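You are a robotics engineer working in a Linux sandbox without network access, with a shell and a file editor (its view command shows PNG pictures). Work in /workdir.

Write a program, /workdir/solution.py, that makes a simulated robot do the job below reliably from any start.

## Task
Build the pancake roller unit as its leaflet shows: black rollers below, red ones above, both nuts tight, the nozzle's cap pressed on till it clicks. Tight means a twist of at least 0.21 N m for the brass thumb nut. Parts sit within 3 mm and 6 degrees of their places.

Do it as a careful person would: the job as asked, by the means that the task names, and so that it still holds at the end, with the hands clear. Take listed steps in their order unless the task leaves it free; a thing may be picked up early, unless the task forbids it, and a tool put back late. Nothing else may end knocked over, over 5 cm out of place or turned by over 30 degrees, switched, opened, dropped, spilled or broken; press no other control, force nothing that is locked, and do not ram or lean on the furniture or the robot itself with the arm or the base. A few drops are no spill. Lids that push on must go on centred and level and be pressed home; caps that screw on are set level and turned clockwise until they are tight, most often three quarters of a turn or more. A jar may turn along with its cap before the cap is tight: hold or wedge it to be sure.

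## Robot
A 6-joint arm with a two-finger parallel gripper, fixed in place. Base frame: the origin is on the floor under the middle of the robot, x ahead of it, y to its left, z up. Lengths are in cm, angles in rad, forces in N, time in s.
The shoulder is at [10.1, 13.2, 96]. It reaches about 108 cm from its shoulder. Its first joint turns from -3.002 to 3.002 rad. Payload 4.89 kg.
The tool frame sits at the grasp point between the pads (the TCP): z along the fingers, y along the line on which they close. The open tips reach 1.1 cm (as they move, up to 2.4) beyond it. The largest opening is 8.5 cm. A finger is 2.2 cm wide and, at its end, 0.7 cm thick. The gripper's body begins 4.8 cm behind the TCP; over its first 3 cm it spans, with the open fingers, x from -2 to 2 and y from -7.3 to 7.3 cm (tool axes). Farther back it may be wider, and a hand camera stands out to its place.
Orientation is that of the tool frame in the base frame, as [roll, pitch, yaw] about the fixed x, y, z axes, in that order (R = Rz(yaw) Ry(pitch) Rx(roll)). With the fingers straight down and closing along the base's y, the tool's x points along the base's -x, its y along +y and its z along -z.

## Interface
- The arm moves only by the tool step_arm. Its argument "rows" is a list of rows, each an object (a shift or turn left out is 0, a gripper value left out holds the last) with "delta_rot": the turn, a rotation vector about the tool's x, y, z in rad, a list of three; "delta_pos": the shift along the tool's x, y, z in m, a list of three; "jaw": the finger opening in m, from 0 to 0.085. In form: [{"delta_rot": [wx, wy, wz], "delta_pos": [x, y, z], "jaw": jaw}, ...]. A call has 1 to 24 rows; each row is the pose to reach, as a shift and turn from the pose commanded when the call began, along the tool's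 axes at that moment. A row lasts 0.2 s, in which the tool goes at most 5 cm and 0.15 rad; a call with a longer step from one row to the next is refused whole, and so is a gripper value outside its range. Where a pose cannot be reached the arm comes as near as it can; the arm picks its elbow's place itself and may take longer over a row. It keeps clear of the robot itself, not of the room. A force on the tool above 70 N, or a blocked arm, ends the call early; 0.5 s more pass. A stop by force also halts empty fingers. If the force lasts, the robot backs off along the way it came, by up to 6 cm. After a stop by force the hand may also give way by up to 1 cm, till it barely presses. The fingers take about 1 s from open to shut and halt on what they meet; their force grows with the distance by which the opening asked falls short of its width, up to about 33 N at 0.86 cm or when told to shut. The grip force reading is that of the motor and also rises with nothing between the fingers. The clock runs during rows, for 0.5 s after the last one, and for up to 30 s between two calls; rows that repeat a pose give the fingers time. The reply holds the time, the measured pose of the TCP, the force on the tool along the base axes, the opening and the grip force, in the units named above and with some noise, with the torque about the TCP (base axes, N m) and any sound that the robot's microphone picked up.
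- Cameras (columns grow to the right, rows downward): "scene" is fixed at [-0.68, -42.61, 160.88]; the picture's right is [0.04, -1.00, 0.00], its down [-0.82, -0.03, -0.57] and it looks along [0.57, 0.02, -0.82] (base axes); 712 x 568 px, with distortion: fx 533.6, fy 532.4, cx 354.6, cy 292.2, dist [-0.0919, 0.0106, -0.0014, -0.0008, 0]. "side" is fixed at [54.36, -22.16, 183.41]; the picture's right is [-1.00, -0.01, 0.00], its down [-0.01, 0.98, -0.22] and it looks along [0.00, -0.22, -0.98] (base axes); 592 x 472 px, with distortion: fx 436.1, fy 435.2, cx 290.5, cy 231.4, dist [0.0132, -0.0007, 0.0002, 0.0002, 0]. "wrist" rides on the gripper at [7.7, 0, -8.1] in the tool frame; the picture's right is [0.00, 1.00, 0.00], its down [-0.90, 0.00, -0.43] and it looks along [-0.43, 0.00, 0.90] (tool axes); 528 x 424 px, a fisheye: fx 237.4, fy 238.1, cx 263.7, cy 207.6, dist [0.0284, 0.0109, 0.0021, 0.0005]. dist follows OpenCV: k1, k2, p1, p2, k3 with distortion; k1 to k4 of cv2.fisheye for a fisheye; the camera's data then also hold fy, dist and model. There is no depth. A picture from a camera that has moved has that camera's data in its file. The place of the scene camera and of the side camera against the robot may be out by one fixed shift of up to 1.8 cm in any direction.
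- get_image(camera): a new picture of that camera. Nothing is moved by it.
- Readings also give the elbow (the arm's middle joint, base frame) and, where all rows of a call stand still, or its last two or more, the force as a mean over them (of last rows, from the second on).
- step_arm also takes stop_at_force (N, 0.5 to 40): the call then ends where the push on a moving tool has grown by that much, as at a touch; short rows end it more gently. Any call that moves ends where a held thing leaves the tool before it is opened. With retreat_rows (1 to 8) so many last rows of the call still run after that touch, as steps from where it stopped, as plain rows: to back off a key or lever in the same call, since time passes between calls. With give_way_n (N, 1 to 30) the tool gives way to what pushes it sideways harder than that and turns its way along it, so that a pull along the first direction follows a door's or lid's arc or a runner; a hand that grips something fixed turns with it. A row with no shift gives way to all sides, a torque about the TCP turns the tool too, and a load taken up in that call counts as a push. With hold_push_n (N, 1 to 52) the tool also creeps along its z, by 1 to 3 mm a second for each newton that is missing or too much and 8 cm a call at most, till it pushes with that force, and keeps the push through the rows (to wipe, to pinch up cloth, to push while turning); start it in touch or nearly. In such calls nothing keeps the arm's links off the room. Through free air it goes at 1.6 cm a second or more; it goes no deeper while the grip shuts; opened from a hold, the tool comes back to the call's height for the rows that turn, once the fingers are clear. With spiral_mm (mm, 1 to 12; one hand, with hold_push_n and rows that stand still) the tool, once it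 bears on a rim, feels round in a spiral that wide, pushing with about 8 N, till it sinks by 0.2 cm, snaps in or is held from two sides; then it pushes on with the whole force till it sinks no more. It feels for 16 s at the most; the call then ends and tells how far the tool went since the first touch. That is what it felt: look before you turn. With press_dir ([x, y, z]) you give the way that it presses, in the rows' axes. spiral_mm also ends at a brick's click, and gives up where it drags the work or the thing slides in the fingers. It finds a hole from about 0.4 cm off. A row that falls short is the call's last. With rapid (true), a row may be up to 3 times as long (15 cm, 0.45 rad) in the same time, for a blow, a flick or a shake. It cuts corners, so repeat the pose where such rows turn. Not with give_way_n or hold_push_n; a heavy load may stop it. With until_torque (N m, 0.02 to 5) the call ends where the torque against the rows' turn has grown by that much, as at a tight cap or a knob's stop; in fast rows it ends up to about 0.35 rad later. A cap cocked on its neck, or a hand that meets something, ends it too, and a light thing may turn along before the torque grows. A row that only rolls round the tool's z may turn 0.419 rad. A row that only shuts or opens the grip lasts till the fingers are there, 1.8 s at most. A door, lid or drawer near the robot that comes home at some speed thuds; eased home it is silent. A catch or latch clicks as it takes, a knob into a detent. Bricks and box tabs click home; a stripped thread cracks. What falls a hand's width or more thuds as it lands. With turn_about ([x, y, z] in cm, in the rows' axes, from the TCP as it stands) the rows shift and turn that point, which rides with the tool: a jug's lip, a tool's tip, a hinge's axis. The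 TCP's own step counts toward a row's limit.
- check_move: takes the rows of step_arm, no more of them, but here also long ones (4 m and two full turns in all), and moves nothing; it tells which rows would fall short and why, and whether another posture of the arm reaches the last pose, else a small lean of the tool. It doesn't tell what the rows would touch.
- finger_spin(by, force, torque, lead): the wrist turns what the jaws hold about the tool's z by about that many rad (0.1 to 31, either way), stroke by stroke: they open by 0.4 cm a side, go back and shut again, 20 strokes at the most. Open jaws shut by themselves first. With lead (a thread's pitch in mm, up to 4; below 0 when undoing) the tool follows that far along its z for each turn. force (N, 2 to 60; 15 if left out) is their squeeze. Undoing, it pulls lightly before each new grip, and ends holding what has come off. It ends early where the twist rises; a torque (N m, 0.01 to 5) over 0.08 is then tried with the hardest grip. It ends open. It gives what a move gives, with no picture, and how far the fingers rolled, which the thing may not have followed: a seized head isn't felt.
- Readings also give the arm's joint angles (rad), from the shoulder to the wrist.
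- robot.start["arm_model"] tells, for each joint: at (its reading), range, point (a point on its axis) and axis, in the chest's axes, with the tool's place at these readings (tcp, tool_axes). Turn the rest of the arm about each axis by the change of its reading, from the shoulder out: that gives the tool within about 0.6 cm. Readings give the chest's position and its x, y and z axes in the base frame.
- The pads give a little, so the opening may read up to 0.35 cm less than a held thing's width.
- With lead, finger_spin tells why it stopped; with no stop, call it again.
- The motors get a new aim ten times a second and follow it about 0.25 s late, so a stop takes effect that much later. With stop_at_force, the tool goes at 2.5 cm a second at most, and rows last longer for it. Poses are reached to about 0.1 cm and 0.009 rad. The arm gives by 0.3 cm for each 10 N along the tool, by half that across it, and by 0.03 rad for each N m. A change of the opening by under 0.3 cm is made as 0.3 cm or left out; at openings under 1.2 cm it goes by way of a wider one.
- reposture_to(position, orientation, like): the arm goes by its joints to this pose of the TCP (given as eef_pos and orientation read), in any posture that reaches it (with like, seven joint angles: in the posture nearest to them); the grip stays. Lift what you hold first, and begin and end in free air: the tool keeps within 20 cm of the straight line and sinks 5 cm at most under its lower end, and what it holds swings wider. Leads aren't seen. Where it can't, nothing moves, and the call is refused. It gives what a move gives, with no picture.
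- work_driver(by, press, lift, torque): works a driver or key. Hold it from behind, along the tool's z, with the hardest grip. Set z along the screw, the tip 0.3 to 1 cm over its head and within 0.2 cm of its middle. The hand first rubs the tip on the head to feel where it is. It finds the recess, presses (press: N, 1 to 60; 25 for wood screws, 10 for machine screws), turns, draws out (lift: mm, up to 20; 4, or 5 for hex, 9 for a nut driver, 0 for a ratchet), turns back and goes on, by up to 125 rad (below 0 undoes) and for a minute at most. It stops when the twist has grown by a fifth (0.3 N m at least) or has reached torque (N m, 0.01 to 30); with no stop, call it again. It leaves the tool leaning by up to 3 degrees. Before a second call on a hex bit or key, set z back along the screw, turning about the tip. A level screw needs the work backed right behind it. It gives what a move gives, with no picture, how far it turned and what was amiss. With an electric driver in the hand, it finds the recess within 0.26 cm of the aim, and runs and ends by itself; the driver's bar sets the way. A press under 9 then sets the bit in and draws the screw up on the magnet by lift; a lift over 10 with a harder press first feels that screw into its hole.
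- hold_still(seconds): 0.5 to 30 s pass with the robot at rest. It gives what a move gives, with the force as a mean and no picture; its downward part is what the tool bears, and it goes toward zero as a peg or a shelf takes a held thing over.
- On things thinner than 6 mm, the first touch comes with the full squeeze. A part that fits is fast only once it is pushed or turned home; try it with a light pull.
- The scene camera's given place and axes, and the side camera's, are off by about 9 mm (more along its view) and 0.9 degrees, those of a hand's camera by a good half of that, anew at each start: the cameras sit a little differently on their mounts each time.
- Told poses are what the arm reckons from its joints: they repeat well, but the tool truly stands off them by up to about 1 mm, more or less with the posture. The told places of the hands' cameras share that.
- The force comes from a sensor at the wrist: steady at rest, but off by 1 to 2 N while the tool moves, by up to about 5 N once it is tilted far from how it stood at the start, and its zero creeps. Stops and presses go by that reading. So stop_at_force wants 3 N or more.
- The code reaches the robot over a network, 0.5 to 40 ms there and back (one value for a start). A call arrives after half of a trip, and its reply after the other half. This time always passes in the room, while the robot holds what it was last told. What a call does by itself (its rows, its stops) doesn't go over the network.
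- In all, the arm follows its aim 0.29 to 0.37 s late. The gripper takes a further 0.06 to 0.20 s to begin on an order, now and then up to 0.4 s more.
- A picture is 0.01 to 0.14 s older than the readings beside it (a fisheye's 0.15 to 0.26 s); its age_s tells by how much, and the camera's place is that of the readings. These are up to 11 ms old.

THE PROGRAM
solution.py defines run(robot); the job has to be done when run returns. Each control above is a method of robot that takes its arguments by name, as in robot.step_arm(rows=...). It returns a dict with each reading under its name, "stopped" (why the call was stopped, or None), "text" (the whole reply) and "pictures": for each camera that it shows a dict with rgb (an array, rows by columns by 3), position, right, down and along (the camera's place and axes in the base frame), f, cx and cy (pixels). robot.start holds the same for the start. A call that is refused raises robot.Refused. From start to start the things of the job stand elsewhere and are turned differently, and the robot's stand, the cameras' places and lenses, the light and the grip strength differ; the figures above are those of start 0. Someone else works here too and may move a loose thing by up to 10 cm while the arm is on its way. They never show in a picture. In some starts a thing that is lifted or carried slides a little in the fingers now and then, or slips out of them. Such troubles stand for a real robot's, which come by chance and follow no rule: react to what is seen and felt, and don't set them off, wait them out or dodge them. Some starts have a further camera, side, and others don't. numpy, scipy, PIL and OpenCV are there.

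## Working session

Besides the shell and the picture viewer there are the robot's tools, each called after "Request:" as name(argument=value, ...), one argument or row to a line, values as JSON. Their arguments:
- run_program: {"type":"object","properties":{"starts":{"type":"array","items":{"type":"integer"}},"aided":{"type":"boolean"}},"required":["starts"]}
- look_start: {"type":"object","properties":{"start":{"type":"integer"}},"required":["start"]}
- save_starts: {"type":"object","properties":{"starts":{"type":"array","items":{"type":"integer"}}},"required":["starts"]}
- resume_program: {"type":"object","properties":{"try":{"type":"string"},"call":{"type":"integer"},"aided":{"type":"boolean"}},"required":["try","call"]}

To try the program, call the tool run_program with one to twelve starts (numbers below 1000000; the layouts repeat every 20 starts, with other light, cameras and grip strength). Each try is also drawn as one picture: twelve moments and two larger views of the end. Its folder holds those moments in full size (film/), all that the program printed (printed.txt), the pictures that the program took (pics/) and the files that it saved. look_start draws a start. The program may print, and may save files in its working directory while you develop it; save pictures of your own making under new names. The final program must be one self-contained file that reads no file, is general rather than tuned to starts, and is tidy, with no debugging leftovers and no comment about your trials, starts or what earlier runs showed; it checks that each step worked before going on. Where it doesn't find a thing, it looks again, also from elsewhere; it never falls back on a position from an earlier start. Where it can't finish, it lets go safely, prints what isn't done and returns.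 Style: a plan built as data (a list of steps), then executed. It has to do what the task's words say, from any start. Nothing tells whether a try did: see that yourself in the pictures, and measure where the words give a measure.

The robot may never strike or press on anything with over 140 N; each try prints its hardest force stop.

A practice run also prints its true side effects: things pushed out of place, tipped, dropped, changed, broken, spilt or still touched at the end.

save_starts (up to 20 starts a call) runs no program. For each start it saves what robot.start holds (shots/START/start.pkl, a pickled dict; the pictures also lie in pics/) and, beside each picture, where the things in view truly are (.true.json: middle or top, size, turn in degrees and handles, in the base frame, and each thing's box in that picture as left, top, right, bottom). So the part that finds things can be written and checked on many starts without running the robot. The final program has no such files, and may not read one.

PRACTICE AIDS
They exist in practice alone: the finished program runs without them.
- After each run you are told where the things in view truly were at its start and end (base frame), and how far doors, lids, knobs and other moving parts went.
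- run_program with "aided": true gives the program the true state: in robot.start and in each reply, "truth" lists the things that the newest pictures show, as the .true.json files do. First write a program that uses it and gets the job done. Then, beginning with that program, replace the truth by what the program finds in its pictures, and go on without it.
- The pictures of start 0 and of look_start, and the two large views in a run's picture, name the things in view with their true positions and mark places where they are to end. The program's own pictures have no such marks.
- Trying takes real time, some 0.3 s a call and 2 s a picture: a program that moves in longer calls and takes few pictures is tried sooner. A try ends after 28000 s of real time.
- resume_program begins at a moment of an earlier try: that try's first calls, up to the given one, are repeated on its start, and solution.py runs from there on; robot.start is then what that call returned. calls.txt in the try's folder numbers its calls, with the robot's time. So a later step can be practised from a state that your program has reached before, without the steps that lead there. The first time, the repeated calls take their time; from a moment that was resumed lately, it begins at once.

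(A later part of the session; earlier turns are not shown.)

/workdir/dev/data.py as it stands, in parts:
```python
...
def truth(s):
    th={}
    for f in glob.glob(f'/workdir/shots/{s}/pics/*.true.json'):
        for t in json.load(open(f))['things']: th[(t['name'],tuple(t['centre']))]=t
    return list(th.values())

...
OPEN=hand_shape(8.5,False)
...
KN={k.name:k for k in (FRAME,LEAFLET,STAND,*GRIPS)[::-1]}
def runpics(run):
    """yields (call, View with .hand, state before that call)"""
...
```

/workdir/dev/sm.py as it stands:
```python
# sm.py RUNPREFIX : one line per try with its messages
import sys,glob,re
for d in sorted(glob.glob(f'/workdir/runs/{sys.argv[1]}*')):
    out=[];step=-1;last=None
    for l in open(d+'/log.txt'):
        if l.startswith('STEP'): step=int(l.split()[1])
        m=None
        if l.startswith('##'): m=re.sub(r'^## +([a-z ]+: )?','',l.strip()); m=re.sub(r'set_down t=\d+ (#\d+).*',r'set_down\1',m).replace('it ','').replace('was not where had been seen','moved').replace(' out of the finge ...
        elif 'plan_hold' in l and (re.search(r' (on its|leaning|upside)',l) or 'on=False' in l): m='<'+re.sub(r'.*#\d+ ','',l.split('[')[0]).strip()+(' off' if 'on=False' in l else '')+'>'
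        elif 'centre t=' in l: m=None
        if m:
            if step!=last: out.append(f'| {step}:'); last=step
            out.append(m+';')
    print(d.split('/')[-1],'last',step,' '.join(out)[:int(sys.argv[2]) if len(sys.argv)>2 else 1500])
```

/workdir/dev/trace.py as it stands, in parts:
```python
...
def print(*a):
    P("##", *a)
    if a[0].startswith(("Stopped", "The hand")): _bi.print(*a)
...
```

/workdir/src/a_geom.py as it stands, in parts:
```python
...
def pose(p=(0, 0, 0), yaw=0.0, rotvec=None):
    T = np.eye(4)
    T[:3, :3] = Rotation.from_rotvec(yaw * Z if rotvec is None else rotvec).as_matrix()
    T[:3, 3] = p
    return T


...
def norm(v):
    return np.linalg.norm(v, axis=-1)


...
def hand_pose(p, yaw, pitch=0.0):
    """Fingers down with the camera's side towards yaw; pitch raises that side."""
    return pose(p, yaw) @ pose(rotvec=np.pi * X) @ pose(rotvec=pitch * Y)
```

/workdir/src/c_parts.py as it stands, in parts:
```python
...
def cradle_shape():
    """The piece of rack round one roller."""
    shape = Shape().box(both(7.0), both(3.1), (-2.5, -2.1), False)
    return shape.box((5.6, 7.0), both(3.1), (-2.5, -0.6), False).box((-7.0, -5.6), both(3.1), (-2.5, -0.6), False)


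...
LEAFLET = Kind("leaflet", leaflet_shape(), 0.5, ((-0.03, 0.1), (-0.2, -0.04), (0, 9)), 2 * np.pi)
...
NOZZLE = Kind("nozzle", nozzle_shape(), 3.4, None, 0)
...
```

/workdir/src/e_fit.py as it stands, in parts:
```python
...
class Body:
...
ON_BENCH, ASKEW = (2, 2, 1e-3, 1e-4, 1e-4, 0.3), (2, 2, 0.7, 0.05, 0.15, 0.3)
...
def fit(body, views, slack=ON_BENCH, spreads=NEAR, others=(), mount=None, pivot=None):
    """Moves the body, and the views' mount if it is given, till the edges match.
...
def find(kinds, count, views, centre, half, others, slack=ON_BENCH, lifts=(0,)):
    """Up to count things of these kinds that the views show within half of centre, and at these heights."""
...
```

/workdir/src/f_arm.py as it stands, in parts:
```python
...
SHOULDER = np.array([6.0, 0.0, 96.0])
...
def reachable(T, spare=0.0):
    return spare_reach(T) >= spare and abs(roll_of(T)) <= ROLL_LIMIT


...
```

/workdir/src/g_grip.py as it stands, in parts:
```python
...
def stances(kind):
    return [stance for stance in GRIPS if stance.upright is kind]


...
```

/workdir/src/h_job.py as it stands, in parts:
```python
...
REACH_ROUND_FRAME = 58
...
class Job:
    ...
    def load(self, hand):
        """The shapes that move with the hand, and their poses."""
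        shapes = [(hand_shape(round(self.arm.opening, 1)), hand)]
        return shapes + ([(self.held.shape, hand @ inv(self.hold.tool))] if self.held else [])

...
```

```bash
cd /workdir; cat src/h_job.py
```

```text
# --------------------------------------------------------------------- job

BENCH_GUESS = 74.0
CRUISE, HOVER, GAP, LEEWAY, SEATED_WITHIN = 17.5, 4.0, 0.6, 0.3, 0.25
REACH_ROUND_FRAME = 58
NUT_TWIST, NUT_PITCH = 0.3, 1.0
SEARCH_ORDER = (RED, BLACK, SPACER, WIPER, CAP, NUT, BRIDGE, PAN, KEEPER, STAND, NOZZLE)


class Job:
    """The skills that build the unit."""

    def __init__(self, robot):
        self.robot, self.arm, self.bench = robot, Arm(robot), Bench(BENCH_GUESS)
        self.mount = np.eye(4)
        self.held, self.hold = None, None
        self.last_seen = None  # where to look for a part that has gone astray

    # ---- moving

    def follow(self, path, jaw=None, rest=0, **options):
        """Runs through the poses and checks that what was held still is."""
        arrived = self.arm.follow(path, jaw, rest, **options)
        if self.held and jaw is None and self.arm.opening < self.hold.opening - 0.25:
            self.held = None
            raise Lost("it slipped out of the fingers", (self.arm.pose @ inv(self.hold.tool))[:3, 3])
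        return arrived

    def move(self, path, jaw=None, rest=0):
        if not self.follow(joined([self.arm.aim] + path), jaw, rest):
            why = self.arm.reply["stopped"]
            raise Trouble(f"the arm was {why}") if why else OutOfReach("a pose was out of reach")
        if rest:
            self.arm.settle()

    def load(self, hand):
        """The shapes that move with the hand, and their poses."""
        shapes = [(hand_shape(round(self.arm.opening, 1)), hand)]
        return shapes + ([(self.held.shape, hand @ inv(self.hold.tool))] if self.held else [])

    def rise(self, hand):
        """Poses from hand up to where it and its load pass over the unit."""
        bottom = min(lowest(shape, T) for shape, T in self.load(hand))
        return upward(hand, max(0.0, self.bench.height + CRUISE - bottom))

    def travel(self, target, jaw=None):
        """Up, across and down to the target, round the leaflet if need be."""
        up, down = self.rise(self.arm.aim), self.rise(target)
        tall = [body for body in self.bench.fixed if body.kind is LEAFLET]
        routes = [sweep(up[-1], down[-1])]
        for back in (5, 10, 20):
            a, b = (shifted(T, back * unit((SHOULDER - T[:3, 3]) * [1, 1, 0])) for T in (up[-1], down[-1]))
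            routes.append(sweep(a, b))
        across = max(routes, key=lambda route: min(
            [1.5] + [clearance(shape, T, tall) for hand in route for shape, T in self.load(hand)]))
        if jaw is not None and len(up) > 2:
            self.move(up[1:])
            up = up[-1:]
        self.move(up[1:] + across + down[::-1], jaw, rest=1)

    def lift(self, height):
        self.move(upward(self.arm.aim, max(height, 0.0))[1:], rest=1)

    def lower(self, target, force, step=0.4):
        """Comes straight down to the target unless something is in the way; the height that is left."""
        path = upward(target, max(0.0, self.arm.aim[2, 3] - target[2, 3]))[::-1]
        if norm((path[0] - self.arm.aim)[:3, 3]) > 0.3:
            self.move(path[:1], rest=1)
        self.follow(joined([self.arm.aim] + path, step), rest=1, stop_at_force=force)
        return self.arm.pose[2, 3] - target[2, 3]

    def set_jaw(self, opening):
        self.follow([self.arm.aim], np.clip(opening, 0, 8.5), rest=5)

    # ---- looking

    def look(self):
        view = View(self.robot.get_image(camera="wrist")["pictures"]["wrist"], self.mount)
        view.blockers = [(hand_shape(round(self.arm.opening, 1), False), self.arm.pose, 0.1)]
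        view.blockers += [(shape, T, 0.2) for shape, T in self.load(self.arm.pose)[1:]]
        return view

    def scan(self, points, height=25):
        """Views from above the points of the bench, or from as near to that as is free."""
        views = []
        for point in points:
            outward = unit((point - SHOULDER) * [1, 1, 0])
            place = np.r_[(point + 7 * outward)[:2], self.bench.height + height]
            hand = drawn_in(hand_pose(place, np.arctan2(-outward[1], -outward[0]), -0.17))
            while clearance(hand_shape(8.5), hand, self.bench.fixed) < 2.5:
                hand = shifted(hand, -2 * outward)
            with suppress(OutOfReach):
                self.travel(hand, None if self.held or self.arm.opening > 8 else 8.5)
                views.append(self.look())
        return views

    def sight_frame(self):
        """Roughly where the scene camera shows the frame's walls; else where that camera looks."""
        view = View(self.robot.start["pictures"]["scene"])
        ahead = view.eye + view.pose[:3, 2] * (self.bench.height + 6 - view.eye[2]) / view.pose[2, 2]
        points = ahead + square(50, 0.5)
        walls = view.likeness(((-0.3, -0.08), (-0.1, 0.05), (-9, 0.4)))
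        share = cv2.GaussianBlur(view.sample(view.project(points), walls) * view.shows(points), (0, 0), 10)
        share *= norm((points - SHOULDER)[..., :2]) < 92
        return points[np.unravel_index(share.argmax(), share.shape)] if share.max() > 0.1 else ahead

    def find_frame(self, views, centre, half):
        """Finds the frame and, along with it, a first estimate of the camera's mount."""
        start = self.mount.copy()
        for body in islice(candidates(FRAME, views, np.r_[centre[:2], self.bench.height], half, []), 3):
            if fit(body, views, spreads=WIDE, mount=self.mount) > 0.45:
                self.bench.frame = body
                return True
            self.mount[:] = start
        return False

    def fit_mount(self, views):
        return fit(self.bench.frame, views, spreads=WIDE, mount=self.mount)

    def calibrate(self, views):
        """Fits the camera's mount and the frame to views from all sides, and feels for its height."""
        frame = self.bench.frame
        hands = [hand_pose(self.bench.middle + (CRUISE + 1.5) * Z - 3 * heading(yaw), yaw)
                 for yaw in yaw_of(frame.pose) + 0.3 + np.arange(4) * np.pi / 2]
        for hand in sorted(hands, key=roll_of):
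            roll = roll_of(hand)
            self.travel(hand @ pose(yaw=np.clip(roll, -2.8, 2.8) - roll))
            views.append(self.look())
        self.fit_mount(views)
        turned = Body(FRAME.shape, frame.pose @ pose(yaw=np.pi))
        if fit(turned, views) > fit(frame, views):
            frame.pose = turned.pose
        self.feel_height()
        if self.fit_mount(views) < 0.5:
            raise Trouble("the frame could not be measured")

    def feel_height(self):
        """Touches the top of a wall with the shut fingertips."""
        spots = [self.bench.frame.pose @ hand_pose((-7.2, y * WALL_Y, WALL_TOP + tip_reach(0)), yaw)
                 for y in SIDES for yaw in (0, np.pi)]
        spot = min(spots, key=lambda T: abs(roll_of(T)) + 9 * (not reachable(shifted(T, 3 * Z))))
        self.travel(shifted(spot, 2.5 * Z), 0)
        left = self.lower(shifted(spot, -2 * Z), 3, 0.12)
        if not 0.2 < left < 4:
            raise Trouble("the frame's wall was not felt where it was seen")
        self.bench.height += left - 2
        for body in self.bench.bodies:
            body.pose = shifted(body.pose, (left - 2) * Z)

    def survey(self):
        """Finds the frame, the leaflet and the parts."""
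        bench, centre = self.bench, self.sight_frame()
        views = self.scan(fan(centre, (-28,), (-42, -21, 0, 20, 40)))
        if not self.find_frame(views, centre, 30):
            views += self.scan(fan(centre, (-15,), (60, 30, 10, -10, -30, -50)))
            if not self.find_frame(views, centre, 60):
                raise Trouble("the frame was not found")
        views += self.scan(fan(bench.middle, (-9,), (40, 20, 0, -20, -40)))
        self.fit_mount(views)
        bench.fixed = find([LEAFLET], 1, views, bench.middle, REACH_ROUND_FRAME, [bench.frame])
        views += self.scan(fan(bench.middle, (10,), (-44, -24, 0, 18, 36)))
        self.calibrate(views)
        bench.fixed = find([LEAFLET], 1, views, bench.middle, REACH_ROUND_FRAME, [bench.frame])
        for kind in SEARCH_ORDER:
            self.take_stock([kind], views, bench.middle, REACH_ROUND_FRAME)
        bench.fixed += [Body(cradle_shape(), body.pose) for body in bench.loose if body.kind.rest]
        bench.mark_worktop()

    def take_stock(self, kinds, views, centre, half, slack=ON_BENCH, lifts=(0,)):
        """Adds the things of one sort, in any of these stances, that were missing and that the views show."""
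        bench, sort = self.bench, kinds[0].upright
        wanted = max(1, sum(step.kind is sort for step in PLAN))
        missing = wanted - sum(body.kind is not None and body.kind.upright is sort for body in bench.bodies)
        if missing <= 0:
            return []
        others = [body for body in bench.bodies if body.kind or not sort.rest]
        found = find(kinds, missing, views, np.r_[centre[:2], bench.height], half, others, slack, lifts)
        (bench.loose if sort in GRIPS else bench.fixed).extend(found)
        return found

    def find_strays(self, kind, views, centre, half):
        """Takes stock of parts that may have fallen over, on the bench and failing that on other things."""
        return (self.take_stock(stances(kind), views, centre, half, ASKEW if kind.rest else ON_BENCH)
                + self.take_stock(stances(kind), views, centre, half, ASKEW, (0.7, 1.5, 2.6)))

    def search_near(self, step, point):
        """Takes stock anew of the step's parts round a point, and of others there that have been moved.

        The result is whether more of the step's parts were found than were known.
        """
        bench, kind, known = self.bench, step.kind, self.bench.parts(step.kind)
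        views = self.scan(fan(point, (-7, 5), (-7, 7)), CRUISE + 3)
        doubtful = [body for body in bench.loose if norm(body.pose[:2, 3] - point[:2]) < 16
                    and (body in known or measure(body, views, [ON_BENCH], bench.others(body)) < 0.35)]
        bench.loose = [body for body in bench.loose if body not in doubtful]
        seated = Body(kind.shape, shifted(bench.seat(step), step.proud * Z), kind)
        if norm(point[:2] - seated.pose[:2, 3]) < 3 and measure(seated, views, (SEATED, COCKED), bench.bodies) > 0.45:
            bench.loose.append(seated)
        for sort in dict.fromkeys([kind] + [body.kind.upright for body in doubtful]):
            self.find_strays(sort, views, point, 20 + sort.radius)
        return len(bench.parts(kind)) > len(known)

    def locate(self, step):
        """Looks for a part that is missing, first where it was last seen and then all over the bench."""
        bench, point, self.last_seen = self.bench, self.last_seen, None
        if bench.parts(step.kind) if point is None else self.search_near(step, point):
            return
        points = fan(bench.middle, (-28, -10, 8, 24), (-48, -28, -9, 9, 28, 48))
        views = self.scan(points[bench.worktop.distance(points * [1, 1, 0] + bench.height * Z) < 10])
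        for body in self.find_strays(step.kind, views, bench.middle, REACH_ROUND_FRAME):
            self.search_near(step, body.pose[:3, 3])
        if not bench.parts(step.kind):
            raise Trouble("it was not found")

    def track_frame(self, view):
        """Corrects the frame's place by a view; False if it is not about where it was."""
        frame = Body(FRAME.shape, self.bench.frame.pose)
        if measure(frame, [view], [(0.3, 0.3, 0.02, 1e-4, 1e-4, 0.02)], self.bench.others(self.bench.frame)) < 0.4:
            return False
        self.bench.place_frame(frame.pose)
        return True

    def find_frame_again(self):
        bench = self.bench
        views = self.scan(fan(bench.middle, (-14, 0), (-12, 12)))
        for body in islice(candidates(FRAME, views, bench.middle, 28, []), 5):
            if (inv(body.pose) @ bench.frame.pose)[0, 0] < 0:
                body.pose = body.pose @ pose(yaw=np.pi)
            if fit(body, views, spreads=WIDE, others=[bench.carried(part, body.pose) for part in bench.built]) > 0.45:
                bench.place_frame(body.pose)
                return

    # ---- taking

    def plan_hold(self, step):
        """The nearest part for the step that the hand can get at, or else one that is in the way, and how."""
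        self.locate(step)
        bench, parts = self.bench, self.bench.parts(step.kind)
        parts = list(filter(bench.in_unit, parts)) or parts
        for purpose, part in product((step, None), parts):
            if hold := bench.choose_hold(part, purpose):
                return part, hold
        for part in chain.from_iterable(map(bench.in_the_way, parts)):
            if hold := bench.choose_hold(part):
                return part, hold
        raise Lost("the hand cannot get at it", parts[0].pose[:3, 3])

    def take(self, step):
        """Picks up a part for the step, and checks it by sight before and after unless the unit hides it."""
        part, hold = self.plan_hold(step)
        hover = max(HOVER, part.shape.hull[:, 2].max() - hold.grip.tips + 1.5)
        self.travel(upward(hold.hand, hover)[-1], hold.opening)
        self.bench.loose.remove(part)
        before, view = part.pose, self.look()
        if self.bench.in_sight(part, view) and measure(part, [view], [ON_BENCH], self.bench.bodies) < 0.4:
            raise Lost("it was not where it had been seen", before[:3, 3])
        change = part.pose @ inv(before) if part.kind.period else pose((part.pose - before)[:3, 3])
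        hand = change @ hold.hand
        if self.lower(hand, 6) > 0.3:
            raise Lost("the fingers met something on the way down", before[:3, 3])
        self.set_jaw(hold.grip.width - hold.grip.squeeze)
        miss = inv(hand) @ self.arm.pose
        tool = hold.tool @ pose(miss[:3, 3] * [1, 0, 1], rotvec=rotvec_of(miss) * Y)
        self.held, self.hold = part, replace(hold, tool=tool, opening=self.arm.opening)
        view, support = self.sight_held()
        if abs(self.arm.opening + 0.03 - hold.grip.width) > 0.22 or support < 0.3 and self.bench.in_sight(part, view):
            self.held = None
            self.set_jaw(hold.opening)
            raise Lost("the fingers did not close on it as planned", before[:3, 3])

    def sight_held(self):
        """Measures how the held part lies in the fingers, where it may slide; the view and its support."""
        view, part, hand = self.look(), self.held, self.arm.pose
        unhindered = copy(view)
        unhindered.blockers = view.blockers[:1]
        part.pose = hand @ inv(self.hold.tool)
        pads = hand @ pose((tip_reach(self.arm.opening) - 0.5) * Z)
        support = measure(part, [unhindered], (IN_GRIP, SLID), self.bench.bodies, pads)
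        if support >= 0.3:
            self.hold.tool = inv(part.pose) @ hand
        return view, support

    def let_go(self):
        """Opens the fingers a little; the part that they held."""
        part, grip, self.held = self.held, self.hold.grip, None
        part.pose = self.arm.pose @ inv(self.hold.tool)
        self.bench.loose.append(part)
        self.set_jaw(grip.width + grip.release)
        return part

    def set_down(self, step=None):
        """Puts the held part on the bench, and rights it on the way if it had fallen over."""
        part, hold = self.held, self.hold
        righting = part.kind.righted and hold.gets_on
        if righting:
            hold.tool, hold.gets_on = inv(part.kind.fall) @ hold.tool, False
            part.kind, part.shape = part.kind.righted, part.kind.righted.shape
        spot = self.bench.resting_place(part, hold, step)
        self.travel(upward(spot @ hold.tool, 5.5)[-1])
        self.sight_held()
        self.lower(shifted(spot @ hold.tool, 1.0 * Z), 4)
        self.lower(shifted(spot @ hold.tool, -0.5 * Z), 3, 0.1)
        self.let_go()
        part.pose = spot
        self.set_jaw(hold.grip.width + hold.grip.play)
        if righting and (part.kind not in GRIPS or not part.kind.upright.period):
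            self.bench.loose.remove(part)
            self.last_seen = spot[:3, 3]

    def fetch(self, step):
        """Ends with a part for the step in a grip that suits its seat."""
        for _ in range(8):
            self.take(step)
            if self.hold.gets_on and self.held.kind is step.kind:
                return
            self.set_down(step)
        raise Trouble("no grip suits its seat")

    # ---- fitting

    def feel_in(self, force):
        """Feels round for the way in, and pushes the part down as far as it goes."""
        down = -self.arm.aim[2, :3]
        self.follow([self.arm.aim], rest=1, hold_push_n=force, spiral_mm=4, press_dir=down.tolist())
        self.arm.aim = self.arm.pose

    def insert(self, step):
        """Brings the held part over its seat, aims by sight, and lowers it by touch."""
        bench, hold = self.bench, self.hold
        conditions = hold.grip.width + hold.grip.release, step.rise, bench.bodies, LEEWAY
        seat = shifted(bench.seat(step), step.short * Z)
        turn = inv(seat) @ bench.easiest(step.kind, seat, hold.tool, *conditions)[1]

        def hand(height):
            return shifted(bench.seat(step) @ turn @ hold.tool, (step.short + height) * Z)

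        self.travel(upward(hand(step.rise), 2.5)[-1])
        self.lower(hand(step.rise), step.force)
        for attempt in range(4):
            view, support = self.sight_held()
            if not self.track_frame(view):
                self.find_frame_again()
                raise Trouble("the frame was not where it had been seen")
            if support < 0.3 or bench.effort(hand(0), *conditions) == np.inf:
                raise Trouble("it has slid too far in the fingers")
            self.move([hand(step.rise)])
            left = self.lower(hand(-0.1), step.force, 0.3) - 0.1
            if left > SEATED_WITHIN + step.proud and not step.short and (attempt or step.kind.radius < 3):
                self.feel_in(10)
                left = self.arm.pose[2, 3] - hand(0)[2, 3]
            if left < SEATED_WITHIN + step.proud:
                return
            self.lift(step.rise - left)
        raise Trouble("it does not go in")

    def inspect(self, step, part, proud=0.0):
        """Lifts the hand off a part that was left in the unit, and measures it; whether it is seen there."""
        self.lift(min(step.rise, 4) + 2.5)
        view = self.look()
        self.track_frame(view)
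        part.pose = self.bench.seat_for(step, part, proud)
        return measure(part, [view], (SEATED, COCKED), self.bench.others(part)) >= 0.4

    def put_in(self, step, play):
        """Seats a part for the step, unless one has fallen into the seat; one that sits badly stays loose."""
        bench = self.bench
        if self.held:
            self.set_down(step)
        self.locate(step)
        part = next((part for part in bench.parts(step.kind) if bench.sits_well(step, part, step.proud, play)), None)
        if not part:
            self.fetch(step)
            self.arm.sounds.clear()
            self.insert(step)
            part = self.let_go()
            if not self.inspect(step, part, step.proud):
                bench.loose.remove(part)
                raise Lost("it is not seen in its seat", bench.seat(step)[:3, 3])
            if not bench.sits_well(step, part, step.proud, play):
                raise Trouble("it sits badly")
        bench.loose.remove(part)
        bench.built.append(part)
        return part

    # ---- finishing

    def upright_over(self, point, opening, yaws=np.arange(24) * np.pi / 12):
        """Brings the hand, fingers down, to 2.5 cm over where its tips are at the point."""
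        bench = self.bench
        hands = [hand_pose(point + tip_reach(opening) * Z, yaw) for yaw in yaws]
        hand = min(hands, key=lambda T: bench.effort(T, opening, 2.5, bench.fixed + [bench.frame])
                   + norm(rotvec_of(inv(T) @ self.arm.aim)) / 20)
        self.lift(max(point[2] + 5, bench.height + CRUISE) - self.arm.aim[2, 3])
        self.move(sweep(self.arm.aim, shifted(hand, max(2.5, self.arm.aim[2, 3] - hand[2, 3]) * Z)), opening)
        self.move([shifted(hand, 2.5 * Z)], rest=1)
        return hand

    def centre(self, step, wiper):
        """Pushes the wiper along its slots, by the end that sticks out, if it is off the middle."""
        frame = self.bench.frame.pose
        offset = (inv(frame) @ wiper.pose)[1, 3]
        if abs(offset) > 0.15:
            outward = np.sign(offset) * frame[:3, 1]
            point = apply(frame, (WIPER_X, 0, WALL_TOP - 1.0)) + (WIPER_END + FINGER_HALF + 1.2) * outward
            hand = self.upright_over(point, 0, yaw_of(frame) + np.array(SIDES) * np.pi / 2)
            self.lower(hand, 5)
            self.follow(straight(hand, shifted(hand, -1.2 * outward), 0.1), rest=2, stop_at_force=6)
            self.move([hand])
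            self.lift(3)
            self.move([shifted(self.arm.aim, -(WIPER_END + FINGER_HALF + 1.2) * outward)], 4)

    def tighten(self, step, nut):
        """Spins a nut down its stud until the twist is reached."""
        grip = GRIPS[NUT][0]
        hand = self.upright_over(nut.pose[:3, 3] + grip.tips * Z, grip.width + 1.2)
        self.track_frame(self.look())
        hand[:2, 3] = self.bench.seat(step)[:2, 3]
        self.move([shifted(hand, 2 * Z)])
        for _ in range(8):
            self.lower(hand, 6)
            reply = self.arm.read(self.robot.finger_spin(by=31, force=15, torque=NUT_TWIST, lead=NUT_PITCH))
            self.arm.aim = self.arm.pose
            if "rose to the torque" in (reply["stopped"] or ""):
                return
            hand = hand_pose(np.r_[hand[:2, 3], self.arm.pose[2, 3]], yaw_of(self.arm.pose))
        raise Trouble("the nut does not come tight")

    def snap_on(self, step, cap):
        """Presses the cap with the shut fingertips, harder and harder, until it clicks."""
        hand = self.upright_over(self.bench.seat(step)[:3, 3] + (CAP_TOP + step.proud) * Z, 0)
        self.lower(shifted(hand, -0.6 * Z), 4, 0.15)
        for _ in range(25):
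            if "snap" in self.arm.sounds:
                self.lift(0.5)
                self.set_jaw(GRIPS[CAP][0].width + 1)
                return
            if self.arm.reply["force"][2] > 55:
                break
            self.move([shifted(self.arm.aim, -0.2 * Z)], rest=2)
        raise Trouble("the cap does not click")

    def finish(self, step, part):
        """Centres, tightens or presses a seated part, and checks that it is home."""
        step.finish(self, step, part)
        if not (self.inspect(step, part) and self.bench.sits_well(step, part, 0.0, 0.35)):
            raise Trouble("it is not seen to be home")

    # ---- building

    def persist(self, step, attempts, action):
        """The result of an action, which is told the number of the attempt and started over after a mishap."""
        for attempt in range(attempts):
            try:
                return action(attempt)
            except Trouble as trouble:
                print(f"{step.kind.name}: {trouble}")
                self.last_seen = trouble.near if isinstance(trouble, Lost) else self.last_seen
        raise Trouble(f"the {step.kind.name} could not be fitted")

    def build(self, step):
        """Does one step of the plan."""
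        part = self.persist(step, 10, lambda attempt: self.put_in(step, step.play + 0.02 * attempt))
        if step.finish:
            self.persist(step, 3, lambda attempt: self.finish(step, part))

    def stand_clear(self):
        """Puts down what is still held, and lifts the hand off the work."""
        if self.held:
            with suppress(Lost):
                self.set_down()
        self.move(self.rise(self.arm.aim)[1:])
        self.lift(5)
```

```bash
cd /workdir; python3 dev/sm.py 032 400 | head -60; cat dev/lg.sh; sh dev/lg.sh 032_start66 15 | cut -c1-220 | head -90
```

```text
032_start60 last 16 | 0: moved;
032_start61 last 16 
032_start62 last 16 
032_start63 last 16 | 6: the fingers did not close on as planned; <spacer on its face>; set_down#165; | 12: <bridge off>; the fingers did not close on as planned; <bridge off>; the fingers did not close on as planned;
032_start64 last 16 | 14: slipped; | 15: moved; <nozzle leaning>; set_down#334;
032_start65 last 16 | 1: sits badly;
032_start66 last 16 | 15: was not found; was not found;
032_start67 last 16 
032_start68 last 16 
032_start69 last 16 | 4: moved; <spacer on its edge>; set_down#131;
032_start70 last 16 
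032_start71 last 16 
#!/bin/bash
# lg.sh RUNPREFIX step [laststep] : compact log of steps
f=$(ls -d /workdir/runs/$1* | head -1)/log.txt
awk -v a=$2 -v b=${3:-$2} '/^STEP/{s=$2;on=(s>=a&&s<=b)} a<0&&!/^STEP/&&!seen{print} /^STEP/{seen=1} on' $f | grep -v "^##   feel_in\|sight_held - .*xx" | sed -e 's/ *fit //; s/ n=1//; s/  */ /g; s/\[ /[/g; s/ \]/]/g; s/-0\. /0 /g; s/ 0\. / 0 /g; s/\[0\. /[0 /g; s/-\?0\.\]/0]/g; s/; the commanded pose[^N]*//; s/stopped in row//; s/sight_held/held/; s/track_frame -/frame/; s/stop=False//' | cut -c1-${W:-170}
STEP 15 nozzle #296 t=954 cpu=136
 find nozzle []
 find nozzle []
## nozzle: it was not found
 find nozzle []
 find nozzle []
## nozzle: it was not found
 find nozzle [(0, 2.26, [80.0, -48.0, 74.0])]
search_near cap #394 n=4 sup=0.89 d=[-0.04 -0.05 0] r=[0 0 0]
 find nozzle [(0, 2.27, [80.0, -48.1, 74.0])]
 plan_hold t=1212 #400 nozzle [80. -48.06] pitch=0.00 off=0.0 open=3.9 on=True
take nozzle #402 sup=0.58 d=[-0.02 -0.08 0] r=[0 0 0]
 lower t=1249 #403 left=-0.03 F=[0.3, 0.3, -0.4] 
 set_jaw t=1251 #404 open=2.97 g=35.7
held nozzle #405 sup=0.63 d=[-0.03 -0.01 0] r=[0 0 0]
 lower t=1258 #407 left=0.05 F=[-0.2, 0.1, -0.8] 
held nozzle #408 sup=0.60 d=[0.05 -0.01 0] r=[0 0 0]
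frame #408 sup=0.79 d=[0.04 0.11 0] r=[0 0 0]
 lower t=1262 #410 left=0.03 F=[-0.1, 0.4, 1.2] 
 set_jaw t=1265 #411 open=3.71 g=0.1
frame #413 sup=0.72 d=[0.02 -0.03 0] r=[0 0 0]
inspect nozzle #413 sup=0.56 d=[-0.06 0.01 0] r=[0 0 0]
```

```bash
cd /workdir; ls runs/032_start66 runs/032_start66/pics | head -60; cat dev/d1.py; cat dev/d3.py; cat dev/sc.py
```

```text
runs/032_start66:
calls.txt
errs.pkl
film
film.png
fits.pkl
log.txt
pics
printed.txt
solution.py
state0.pkl
state1.pkl
state10.pkl
state11.pkl
state12.pkl
state13.pkl
state14.pkl
state15.pkl
state16.pkl
state2.pkl
state3.pkl
state4.pkl
state5.pkl
state6.pkl
state7.pkl
state8.pkl
state9.pkl

runs/032_start66/pics:
000_scene.json
000_scene.png
000_side.json
000_side.png
000_wrist.json
000_wrist.png
002_wrist.json
002_wrist.png
005_wrist.json
005_wrist.png
007_wrist.json
007_wrist.png
010_wrist.json
010_wrist.png
012_wrist.json
012_wrist.png
015_wrist.json
015_wrist.png
017_wrist.json
017_wrist.png
020_wrist.json
020_wrist.png
022_wrist.json
022_wrist.png
025_wrist.json
025_wrist.png
028_wrist.json
028_wrist.png
030_wrist.json
030_wrist.png
033_wrist.json
# detection check on the survey pictures of full runs
from data import *
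import sys,time
def bodies(L): return [Body(KN[e[0]].shape,e[1],KN[e[0]]) for e in L if e[0] in KN]
for run in sys.argv[1:]:
    R=list(runpics(run))[::-1]; d=glob.glob(f'/workdir/runs/{run}*')[0]
    s=pickle.load(open(d+'/state0.pkl','rb'))
    V=[v for c,v,_ in R if c<=s['n']]
    for v in V: v.blockers=[(OPEN,v.hand,.1)]; v.mount=s['mount']
    job=Job.__new__(Job); b=job.bench=Bench(s['bench']); f=bodies(s['fixed']); b.frame=f[0]; b.fixed=[x for x in f if x.kind is LEAFLET]
    t=time.time(); out=[]
    for k in SEARCH_ORDER:
        n=max(1,sum(st.kind is k for st in PLAN)); least=k.least; k.least=0
        r=find([k],n+1,V,b.middle,REACH_ROUND_FRAME,b.bodies); k.least=least
        b.loose+=[x for x in r[:n] if x.merit>least]
        out.append(k.name.split()[0]+':'+','.join(f'{x.merit:.2f}' for x in r[:n])+'|'+','.join(f'{x.merit:.2f}' for x in r[n:]))
    print(run,len(V),' '.join(out),f'{time.time()-t:.0f}s',flush=True)
# d3.py RUN c0 c1 KINDNAME x y : all stances of a kind on the pictures of calls c0..c1
from data import *
import sys,time
def bodies(L): return [Body(KN[e[0]].shape,e[1],KN[e[0]]) for e in L if e[0] in KN]
run,c0,c1,name,x,y=sys.argv[1:7]; kind=KN[name]
R=[(c,v,s) for c,v,s in runpics(run) if int(c0)<=c<=int(c1)][::-1]; V=[v for c,v,s in R]; s=R[0][2]
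for v in V: v.blockers=[(OPEN,v.hand,.1)]
print([c for c,v,s in R])
others=[b for b in bodies(s['fixed']+s['built']+s['loose']) if b.kind.upright is not kind or norm(b.pose[:2,3]-[float(x),float(y)])>14]+[b for b in bodies(s['built']) if b.kind is kind]
rows=[]
for k in stances(kind):
    k.least=0
    r=find([k],2,V,np.r_[float(x),float(y),s['bench']],18+kind.radius,others,ASKEW if kind.rest else ON_BENCH)
    print(k.name,[(round(float(b.merit),2),b.pose[:2,3].round(1).tolist(),round(np.degrees(yaw_of(b.pose))),round(fit(b,V),2)) for b in r])
    if r: rows.append([overlay(v,[(r[0].shape,r[0].pose)],4 if kind.radius<3 else 2) for v in V[:4]])
save('/tmp/a.png',rows)
from data import *
import sys
# sc.py RUN zoom call... : wrist pics by call number (nearest get_image at or after), fits overlaid
run=sys.argv[1]; k=float(sys.argv[2]); d=glob.glob(f'/workdir/runs/{run}*')[0]
P={c:v for c,v,s in runpics(run)}
F=fits(run); ims=[]
for a in sys.argv[3:]:
    c=min(x for x in P if x>=int(a)); v=P[c]
    im=cv2.resize(np.clip(255*(v.rgb/255)**.85,0,255),None,fx=k,fy=k,interpolation=cv2.INTER_CUBIC).clip(0,255).astype(np.uint8)
    f=[f for f in F if f['call']==c and f['kind']]
    if f and not os.environ.get('RAW'):
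        e=Edges(v,KN[f[0]['kind']].shape,f[0]['T'],2)
        for p in (v.project(e.points) if e.count else []): cv2.circle(im,tuple((((p+.5)*k-.5)*16).astype(int)),12,(255,0,255),-1,cv2.LINE_AA,4)
    if k>1.6: im=im[int(110*k):int(350*k),int(140*k):int(390*k)].copy()
    cv2.putText(im,str(c),(4,16),0,.6,(255,255,0),2); ims.append(im)
save('/tmp/a.png',[ims[i:i+3] for i in range(0,len(ims),3)])
```

```bash
cd /workdir/dev; cat data.py; python3 sc.py 032_start66 2.5 394 402 405; for s in 60 61 62 63 64 65 66 67 68 69 70 71; do sh lg.sh 032_start$s -1 -1 | grep -i "nozzle" | head -3; done
```

```text
from lib import *
def loadpic(f):
    d=json.load(open(f[:-4]+'.json')); d['rgb']=cv2.imread(f)[...,::-1].copy(); return d
def rundir(s): return glob.glob(f'/workdir/runs/00[567]_start{s}')[0]
def pics(s): return [loadpic(f) for f in sorted(glob.glob(rundir(s)+'/pics/*_wrist.png'))[1:]]
def start(s): return pickle.load(open(f'/workdir/shots/{s}/start.pkl','rb'))
def truth(s):
    th={}
    for f in glob.glob(f'/workdir/shots/{s}/pics/*.true.json'):
        for t in json.load(open(f))['things']: th[(t['name'],tuple(t['centre']))]=t
    return list(th.values())

NOM=pose((7.745,-.05,-8.115)); NOM[:3,:3]=np.array([[0,-.9028,-.4301],[1,0,0],[0,-.4301,.9028]])
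OPEN=hand_shape(8.5,False)
def views(s,M):
    V=[View(p,M) for p in pics(s)]
    for v in V: v.hand=v.told@inv(NOM); v.blockers=[(OPEN,v.hand,.15)]
    return V
def tpose(t):
    n=t['name']; y=np.radians(t['yaw'])
    if n.endswith('roller'): return pose(t['centre'],y+np.pi/2)
    return pose([*t['centre'][:2],74],y+(np.pi/2 if n in('crumb pan','yellow wiper','white bridge') else 0))
KN={k.name:k for k in (FRAME,LEAFLET,STAND,*GRIPS)[::-1]}
def runpics(run):
    """yields (call, View with .hand, state before that call)"""
    d=glob.glob(f'/workdir/runs/{run}*')[0]
    calls=[int(l.split()[0]) for l in open(d+'/calls.txt') if 'get_image' in l]
    fs=sorted(glob.glob(d+'/pics/*_wrist.png'))[1:]
    S=sorted((pickle.load(open(f,'rb')) for f in glob.glob(d+'/state*.pkl')),key=lambda s:s['n'])
    for c,f in zip(calls[::-1],fs[::-1]):
        s=([x for x in S if x['n']<c] or S[:1])[-1]
        v=View(loadpic(f),s['mount'].copy()); v.hand=v.told@inv(NOM); v.file=f
        yield c,v,s
def fits(run):
    f=open(glob.glob(f'/workdir/runs/{run}*')[0]+'/fits.pkl','rb'); out=[]
    while True:
        try: out.append(pickle.load(f))
        except EOFError: return out
 find nozzle [(0, 2.44, [44.7, -63.2, 74.0])]
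 find nozzle [(0, 2.88, [17.8, -56.6, 74.0])]
 find nozzle [(0, 2.65, [76.9, -57.4, 74.0])]
 find nozzle [(0, 3.09, [22.5, -52.1, 74.0])]
 find nozzle [(0, 2.71, [44.9, -46.5, 74.0])]
 find nozzle [(0, 3.09, [45.7, -40.2, 74.1])]
 find nozzle []
 find nozzle [(0, 2.92, [49.1, -53.0, 74.0])]
 find nozzle [(0, 2.67, [46.7, -45.6, 74.0])]
 find nozzle [(0, 2.83, [34.0, -48.3, 74.0])]
 find nozzle [(0, 2.47, [34.7, -56.1, 73.9])]
 find nozzle [(0, 2.8, [64.0, -59.6, 74.0])]
```

View /tmp/a.png

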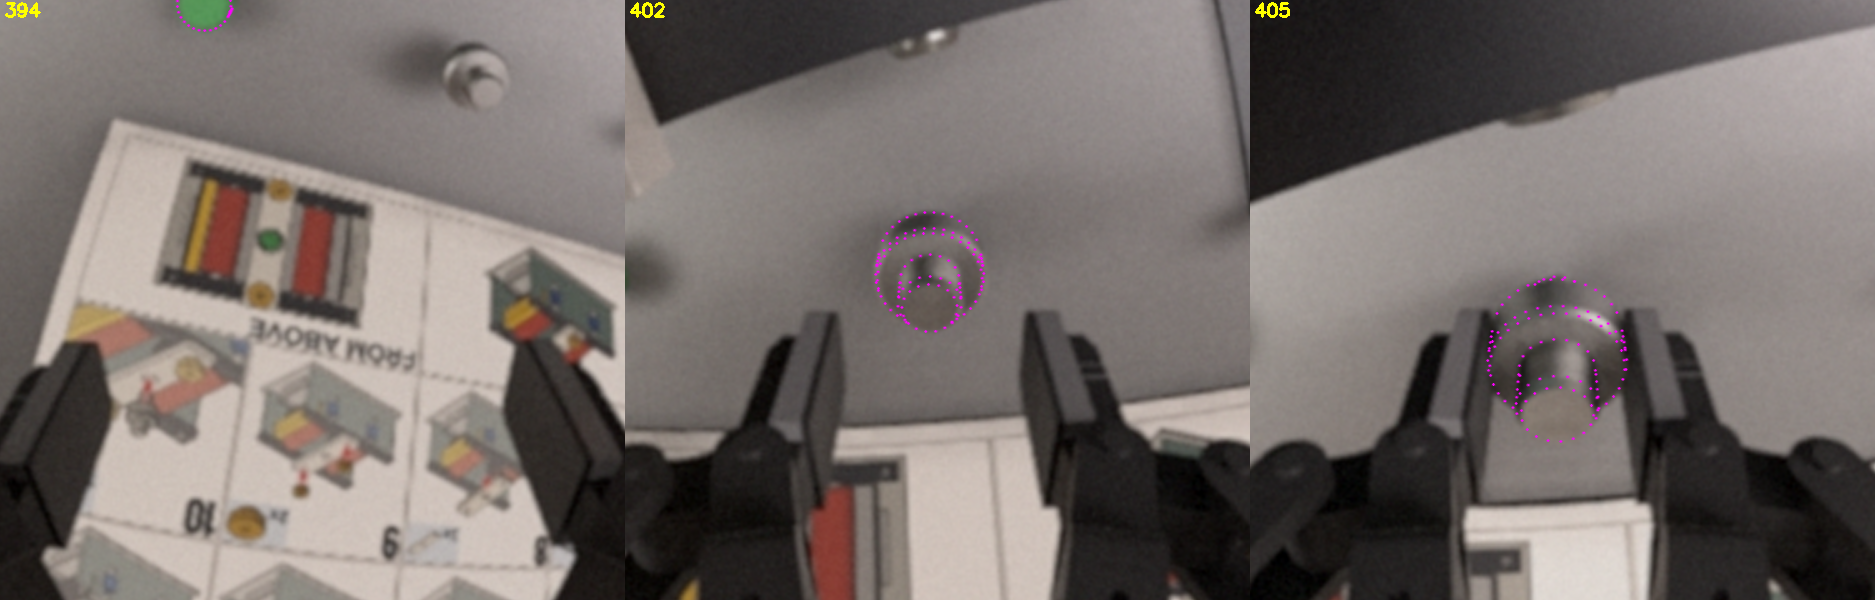

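```bash
cd /workdir/dev; cat > d4.py <<'EOF'
# nozzle merits (true first, then false ones) on survey pictures
from data import *
import sys,time
def bodies(L): return [Body(KN[e[0]].shape,e[1],KN[e[0]]) for e in L if e[0] in KN]
for run in sys.argv[1:]:
    R=list(runpics(run))[::-1]; d=glob.glob(f'/workdir/runs/{run}*')[0]
    s=pickle.load(open(d+'/state0.pkl','rb'))
    V=[v for c,v,_ in R if c<=s['n']]
    for v in V: v.blockers=[(OPEN,v.hand,.1)]; v.mount=s['mount']
    f=bodies(s['fixed']); L=bodies(s['loose']); tr=[b for b in L if b.kind is NOZZLE]
    others=f+[b for b in L if b.kind is not NOZZLE]
    NOZZLE.least=0
    t=time.time()
    r=find([NOZZLE],4,V,f[0].pose[:3,3],REACH_ROUND_FRAME,others)
    print(run,len(V),[(round(float(b.merit),2),round(float(fit(copy(b),V,others=others)),2),b.pose[:2,3].round(0).tolist()) for b in r],f'{time.time()-t:.0f}s',flush=True)
EOF
(python3 d4.py 032_start6{0,1,2,3,4,5,6,7,8,9} 032_start7{0,1} > /tmp/d4a.txt 2>&1 &) ; python3 d4.py 029_start5{0,1,2,3,4,5,6,7,8,9} 026_start4{0,1,2,3,4,5,6,7,8,9} > /tmp/d4b.txt 2>&1; cat /tmp/d4a.txt /tmp/d4b.txt | cut -c1-200
```

```text
032_start60 19 [(2.43, 0.61, [45.0, -63.0])] 7s
032_start61 18 [(2.87, 0.72, [18.0, -57.0])] 7s
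032_start62 19 [(2.65, 0.69, [77.0, -57.0]), (1.9, 0.57, [116.0, -5.0])] 7s
032_start63 19 [(3.09, 0.83, [23.0, -52.0])] 6s
032_start64 19 [(2.71, 0.7, [45.0, -47.0])] 7s
032_start65 19 [(3.08, 0.78, [46.0, -40.0]), (1.45, 0.36, [108.0, 3.0])] 7s
032_start66 19 [(2.23, 0.49, [80.0, -48.0])] 7s
032_start67 19 [(2.92, 0.75, [49.0, -53.0]), (1.93, 0.55, [106.0, -2.0])] 7s
032_start68 19 [(2.68, 0.69, [47.0, -46.0])] 7s
032_start69 19 [(2.83, 0.8, [34.0, -48.0]), (2.12, 0.67, [115.0, -6.0])] 6s
032_start70 25 [(2.46, 0.64, [35.0, -56.0])] 9s
032_start71 19 [(2.8, 0.72, [64.0, -60.0]), (1.98, 0.58, [109.0, -5.0])] 7s
029_start50 19 [(2.92, 0.82, [35.0, -56.0]), (2.36, 0.71, [113.0, -16.0]), (2.01, 0.4, [122.0, -25.0])] 7s
029_start51 19 [(2.67, 0.68, [64.0, -59.0])] 7s
029_start52 19 [(2.66, 0.67, [58.0, -33.0])] 7s
029_start53 19 [(2.9, 0.79, [44.0, -40.0]), (2.26, 0.71, [109.0, -12.0]), (1.56, 0.39, [117.0, -21.0])] 7s
029_start54 19 [(2.65, 0.71, [64.0, -62.0]), (1.96, 0.59, [102.0, -13.0])] 7s
029_start55 19 [(3.11, 0.81, [55.0, -22.0]), (2.39, 0.72, [109.0, -5.0]), (2.08, 0.4, [118.0, -14.0])] 7s
029_start56 19 [(2.74, 0.72, [68.0, 1.0])] 7s
029_start57 19 [(2.74, 0.7, [58.0, -21.0]), (1.93, 0.36, [118.0, -14.0]), (1.75, 0.5, [109.0, -5.0])] 7s
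029_start58 18 [(2.54, 0.66, [40.0, -19.0])] 5s
029_start59 19 [(3.0, 0.76, [35.0, -55.0]), (2.09, 0.37, [129.0, -18.0])] 7s
026_start40 19 [(2.45, 0.63, [45.0, -63.0])] 7s
026_start41 18 [(2.69, 0.65, [18.0, -57.0])] 6s
026_start42 19 [(2.6, 0.7, [77.0, -57.0]), (1.89, 0.59, [116.0, -5.0])] 7s
026_start43 19 [(2.81, 0.72, [22.0, -52.0])] 6s
026_start44 19 [(2.82, 0.78, [45.0, -46.0]), (2.18, 0.68, [115.0, -6.0])] 7s
026_start45 19 [(2.5, 0.57, [46.0, -40.0])] 7s
026_start46 19 [(2.68, 0.69, [80.0, -48.0]), (1.95, 0.6, [116.0, -5.0])] 8s
026_start47 19 [(3.07, 0.79, [49.0, -53.0]), (1.87, 0.57, [107.0, -1.0])] 7s
026_start48 19 [(2.56, 0.61, [47.0, -46.0])] 7s
026_start49 19 [(2.83, 0.8, [34.0, -48.0]), (2.15, 0.69, [116.0, -5.0])] 8s
```

```bash
cd /workdir/dev; cat > d5.py <<'EOF'
from data import *
for s in range(20):
    T=truth(s)
    d=sorted(((round(float(norm(np.array(t['centre'][:2])-SHOULDER[:2]))),t['name']) for t in T),reverse=True)
    print(s,d[:5])
for dist in range(86,108,2):
    print(dist,[p for p in (0,.15,.3,.45,.6) if any(reachable(hand_pose(SHOULDER*[1,1,0]+[dist,0,79],y,p*s),.3) for y in np.arange(24)*np.pi/12 for s in(1,-1))])
EOF
python3 d5.py | cut -c1-200; python3 - <<'EOF'
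import cv2,glob
d=glob.glob('/workdir/runs/029_start55')[0]
import json
for f in sorted(glob.glob(d+'/pics/000_*.png')): print(f)
a=cv2.imread(d+'/pics/000_scene.png'); cv2.imwrite('/tmp/a.png',a)
EOF
```

```text
0 [(97, 'keeper bar'), (90, 'keeper bar'), (90, 'black roller'), (88, 'red roller'), (85, 'black roller')]
1 [(84, 'black roller'), (81, 'red roller'), (81, 'keeper bar'), (79, 'black roller'), (78, 'blue spacer')]
2 [(91, 'black roller'), (91, 'batter nozzle'), (90, 'red roller'), (90, 'keeper bar'), (89, 'red roller')]
3 [(99, 'white bridge'), (89, 'black roller'), (85, 'red roller'), (83, 'black roller'), (80, 'red roller')]
4 [(95, 'keeper bar'), (93, 'black roller'), (90, 'red roller'), (87, 'black roller'), (84, 'red roller')]
5 [(91, 'black roller'), (89, 'red roller'), (88, 'yellow wiper'), (87, 'black roller'), (86, 'keeper bar')]
6 [(101, 'keeper bar'), (95, 'black roller'), (92, 'red roller'), (90, 'black roller'), (88, 'batter nozzle')]
7 [(86, 'keeper bar'), (84, 'black roller'), (81, 'red roller'), (79, 'black roller'), (77, 'red roller')]
8 [(94, 'black roller'), (90, 'red roller'), (87, 'keeper bar'), (86, 'black roller'), (83, 'red roller')]
9 [(97, 'black roller'), (93, 'red roller'), (89, 'keeper bar'), (89, 'black roller'), (85, 'red roller')]
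10 [(94, 'black roller'), (92, 'keeper bar'), (91, 'red roller'), (89, 'black roller'), (88, 'keeper bar')]
11 [(87, 'black roller'), (84, 'red roller'), (83, 'keeper bar'), (83, 'batter nozzle'), (81, 'black roller')]
12 [(94, 'black roller'), (91, 'red roller'), (90, 'keeper bar'), (89, 'black roller'), (87, 'red roller')]
13 [(97, 'keeper bar'), (89, 'black roller'), (86, 'red roller'), (82, 'keeper bar'), (82, 'black roller')]
14 [(89, 'blue spacer'), (87, 'brass thumb nut'), (87, 'blue spacer'), (85, 'keeper bar'), (85, 'batter nozzle')]
15 [(83, 'keeper bar'), (83, 'black roller'), (80, 'red roller'), (78, 'black roller'), (76, 'red roller')]
16 [(87, 'black roller'), (84, 'red roller'), (81, 'black roller'), (80, 'brass thumb nut'), (79, 'red roller')]
17 [(88, 'black roller'), (84, 'blue spacer'), (83, 'red roller'), (81, 'keeper bar'), (79, 'black roller')]
18 [(86, 'black roller'), (82, 'red roller'), (78, 'keeper bar'), (78, 'black roller'), (75, 'red roller')]
19 [(105, 'keeper bar'), (99, 'black roller'), (95, 'red roller'), (92, 'black roller'), (89, 'red roller')]
86 [0, 0.15, 0.3, 0.45, 0.6]
88 [0, 0.15, 0.3, 0.45, 0.6]
90 [0, 0.15, 0.3, 0.45, 0.6]
92 [0.15, 0.3, 0.45, 0.6]
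94 [0.15, 0.3, 0.45, 0.6]
96 [0.3, 0.45, 0.6]
98 [0.3, 0.45, 0.6]
100 [0.45, 0.6]
102 [0.6]
104 []
106 []
/workdir/runs/029_start55/pics/000_scene.png
/workdir/runs/029_start55/pics/000_side.png
/workdir/runs/029_start55/pics/000_wrist.png
```

View /tmp/a.png

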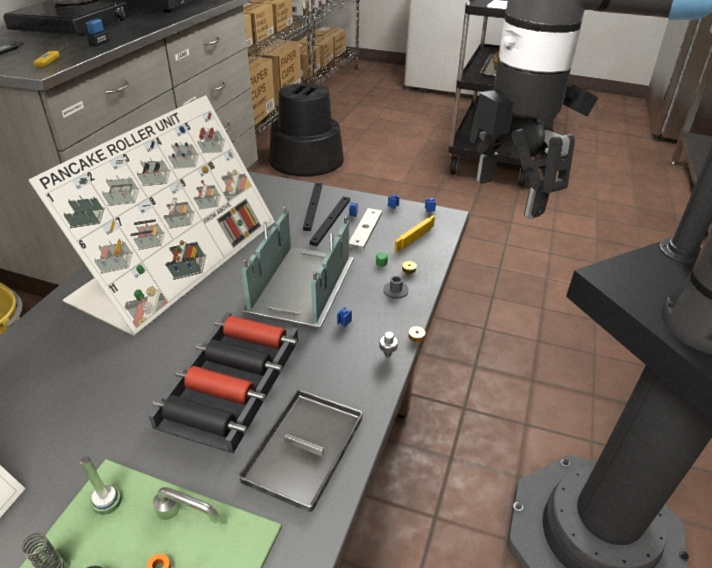

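```bash
cd /workdir/dev; cat > d6.py <<'EOF'
# false merits of all nozzle stances: the true nozzle is masked as a known body
from data import *
import sys,time
def bodies(L): return [Body(KN[e[0]].shape,e[1],KN[e[0]]) for e in L if e[0] in KN]
for run in sys.argv[1:]:
    R=list(runpics(run))[::-1]; d=glob.glob(f'/workdir/runs/{run}*')[0]
    s=pickle.load(open(d+'/state0.pkl','rb'))
    V=[v for c,v,_ in R if c<=s['n']]
    for v in V: v.blockers=[(OPEN,v.hand,.1)]; v.mount=s['mount']
    f=bodies(s['fixed']); L=bodies(s['loose'])
    others=f+L+[Body(cradle_shape(),b.pose) for b in L if b.kind.rest]
    t=time.time(); out=[]
    for k in stances(NOZZLE): k.least=0
    for sl,lifts in ((ON_BENCH,(0,)),(ASKEW,(.7,1.5,2.6))):
        r=find(stances(NOZZLE),3,V,f[0].pose[:3,3],REACH_ROUND_FRAME,others,sl,lifts)
        out+=[(b.kind.name[7:],round(float(b.merit),2),b.pose[:3,3].round(0).tolist(),round(float(norm(b.pose[:2,3]-SHOULDER[:2])))) for b in r]+['|']
    print(run,'leaflet',[round(float(norm(b.pose[:2,3]-SHOULDER[:2]))) for b in f if b.kind is LEAFLET],out,f'{time.time()-t:.0f}s',flush=True)
EOF
(timeout 560 python3 d6.py 032_start6{0,2,4,6,8} > /tmp/d4a.txt 2>&1 &) ; timeout 560 python3 d6.py 029_start5{0,3,4,5,9} > /tmp/d4b.txt 2>&1; cat /tmp/d4a.txt /tmp/d4b.txt | cut -c1-420
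```

```text
032_start60 leaflet [99] [('leaning', 2.06, [105.0, -0.0, 74.0], 99), ('leaning', 1.78, [113.0, -9.0, 74.0], 107), ('leaning', 1.63, [100.0, -5.0, 74.0], 94), '|', ('leaning', 2.47, [124.0, -18.0, 76.0], 119), '|'] 398s
029_start50 leaflet [96] [('', 2.36, [113.0, -16.0, 74.0], 108), ('', 2.01, [122.0, -25.0, 74.0], 119), ('leaning', 2.0, [105.0, -7.0, 74.0], 99), '|', ('on its side', 2.55, [123.0, -25.0, 76.0], 119), ('leaning', 2.44, [111.0, -16.0, 76.0], 107), ('leaning', 2.3, [124.0, -23.0, 74.0], 120), '|'] 408s
```

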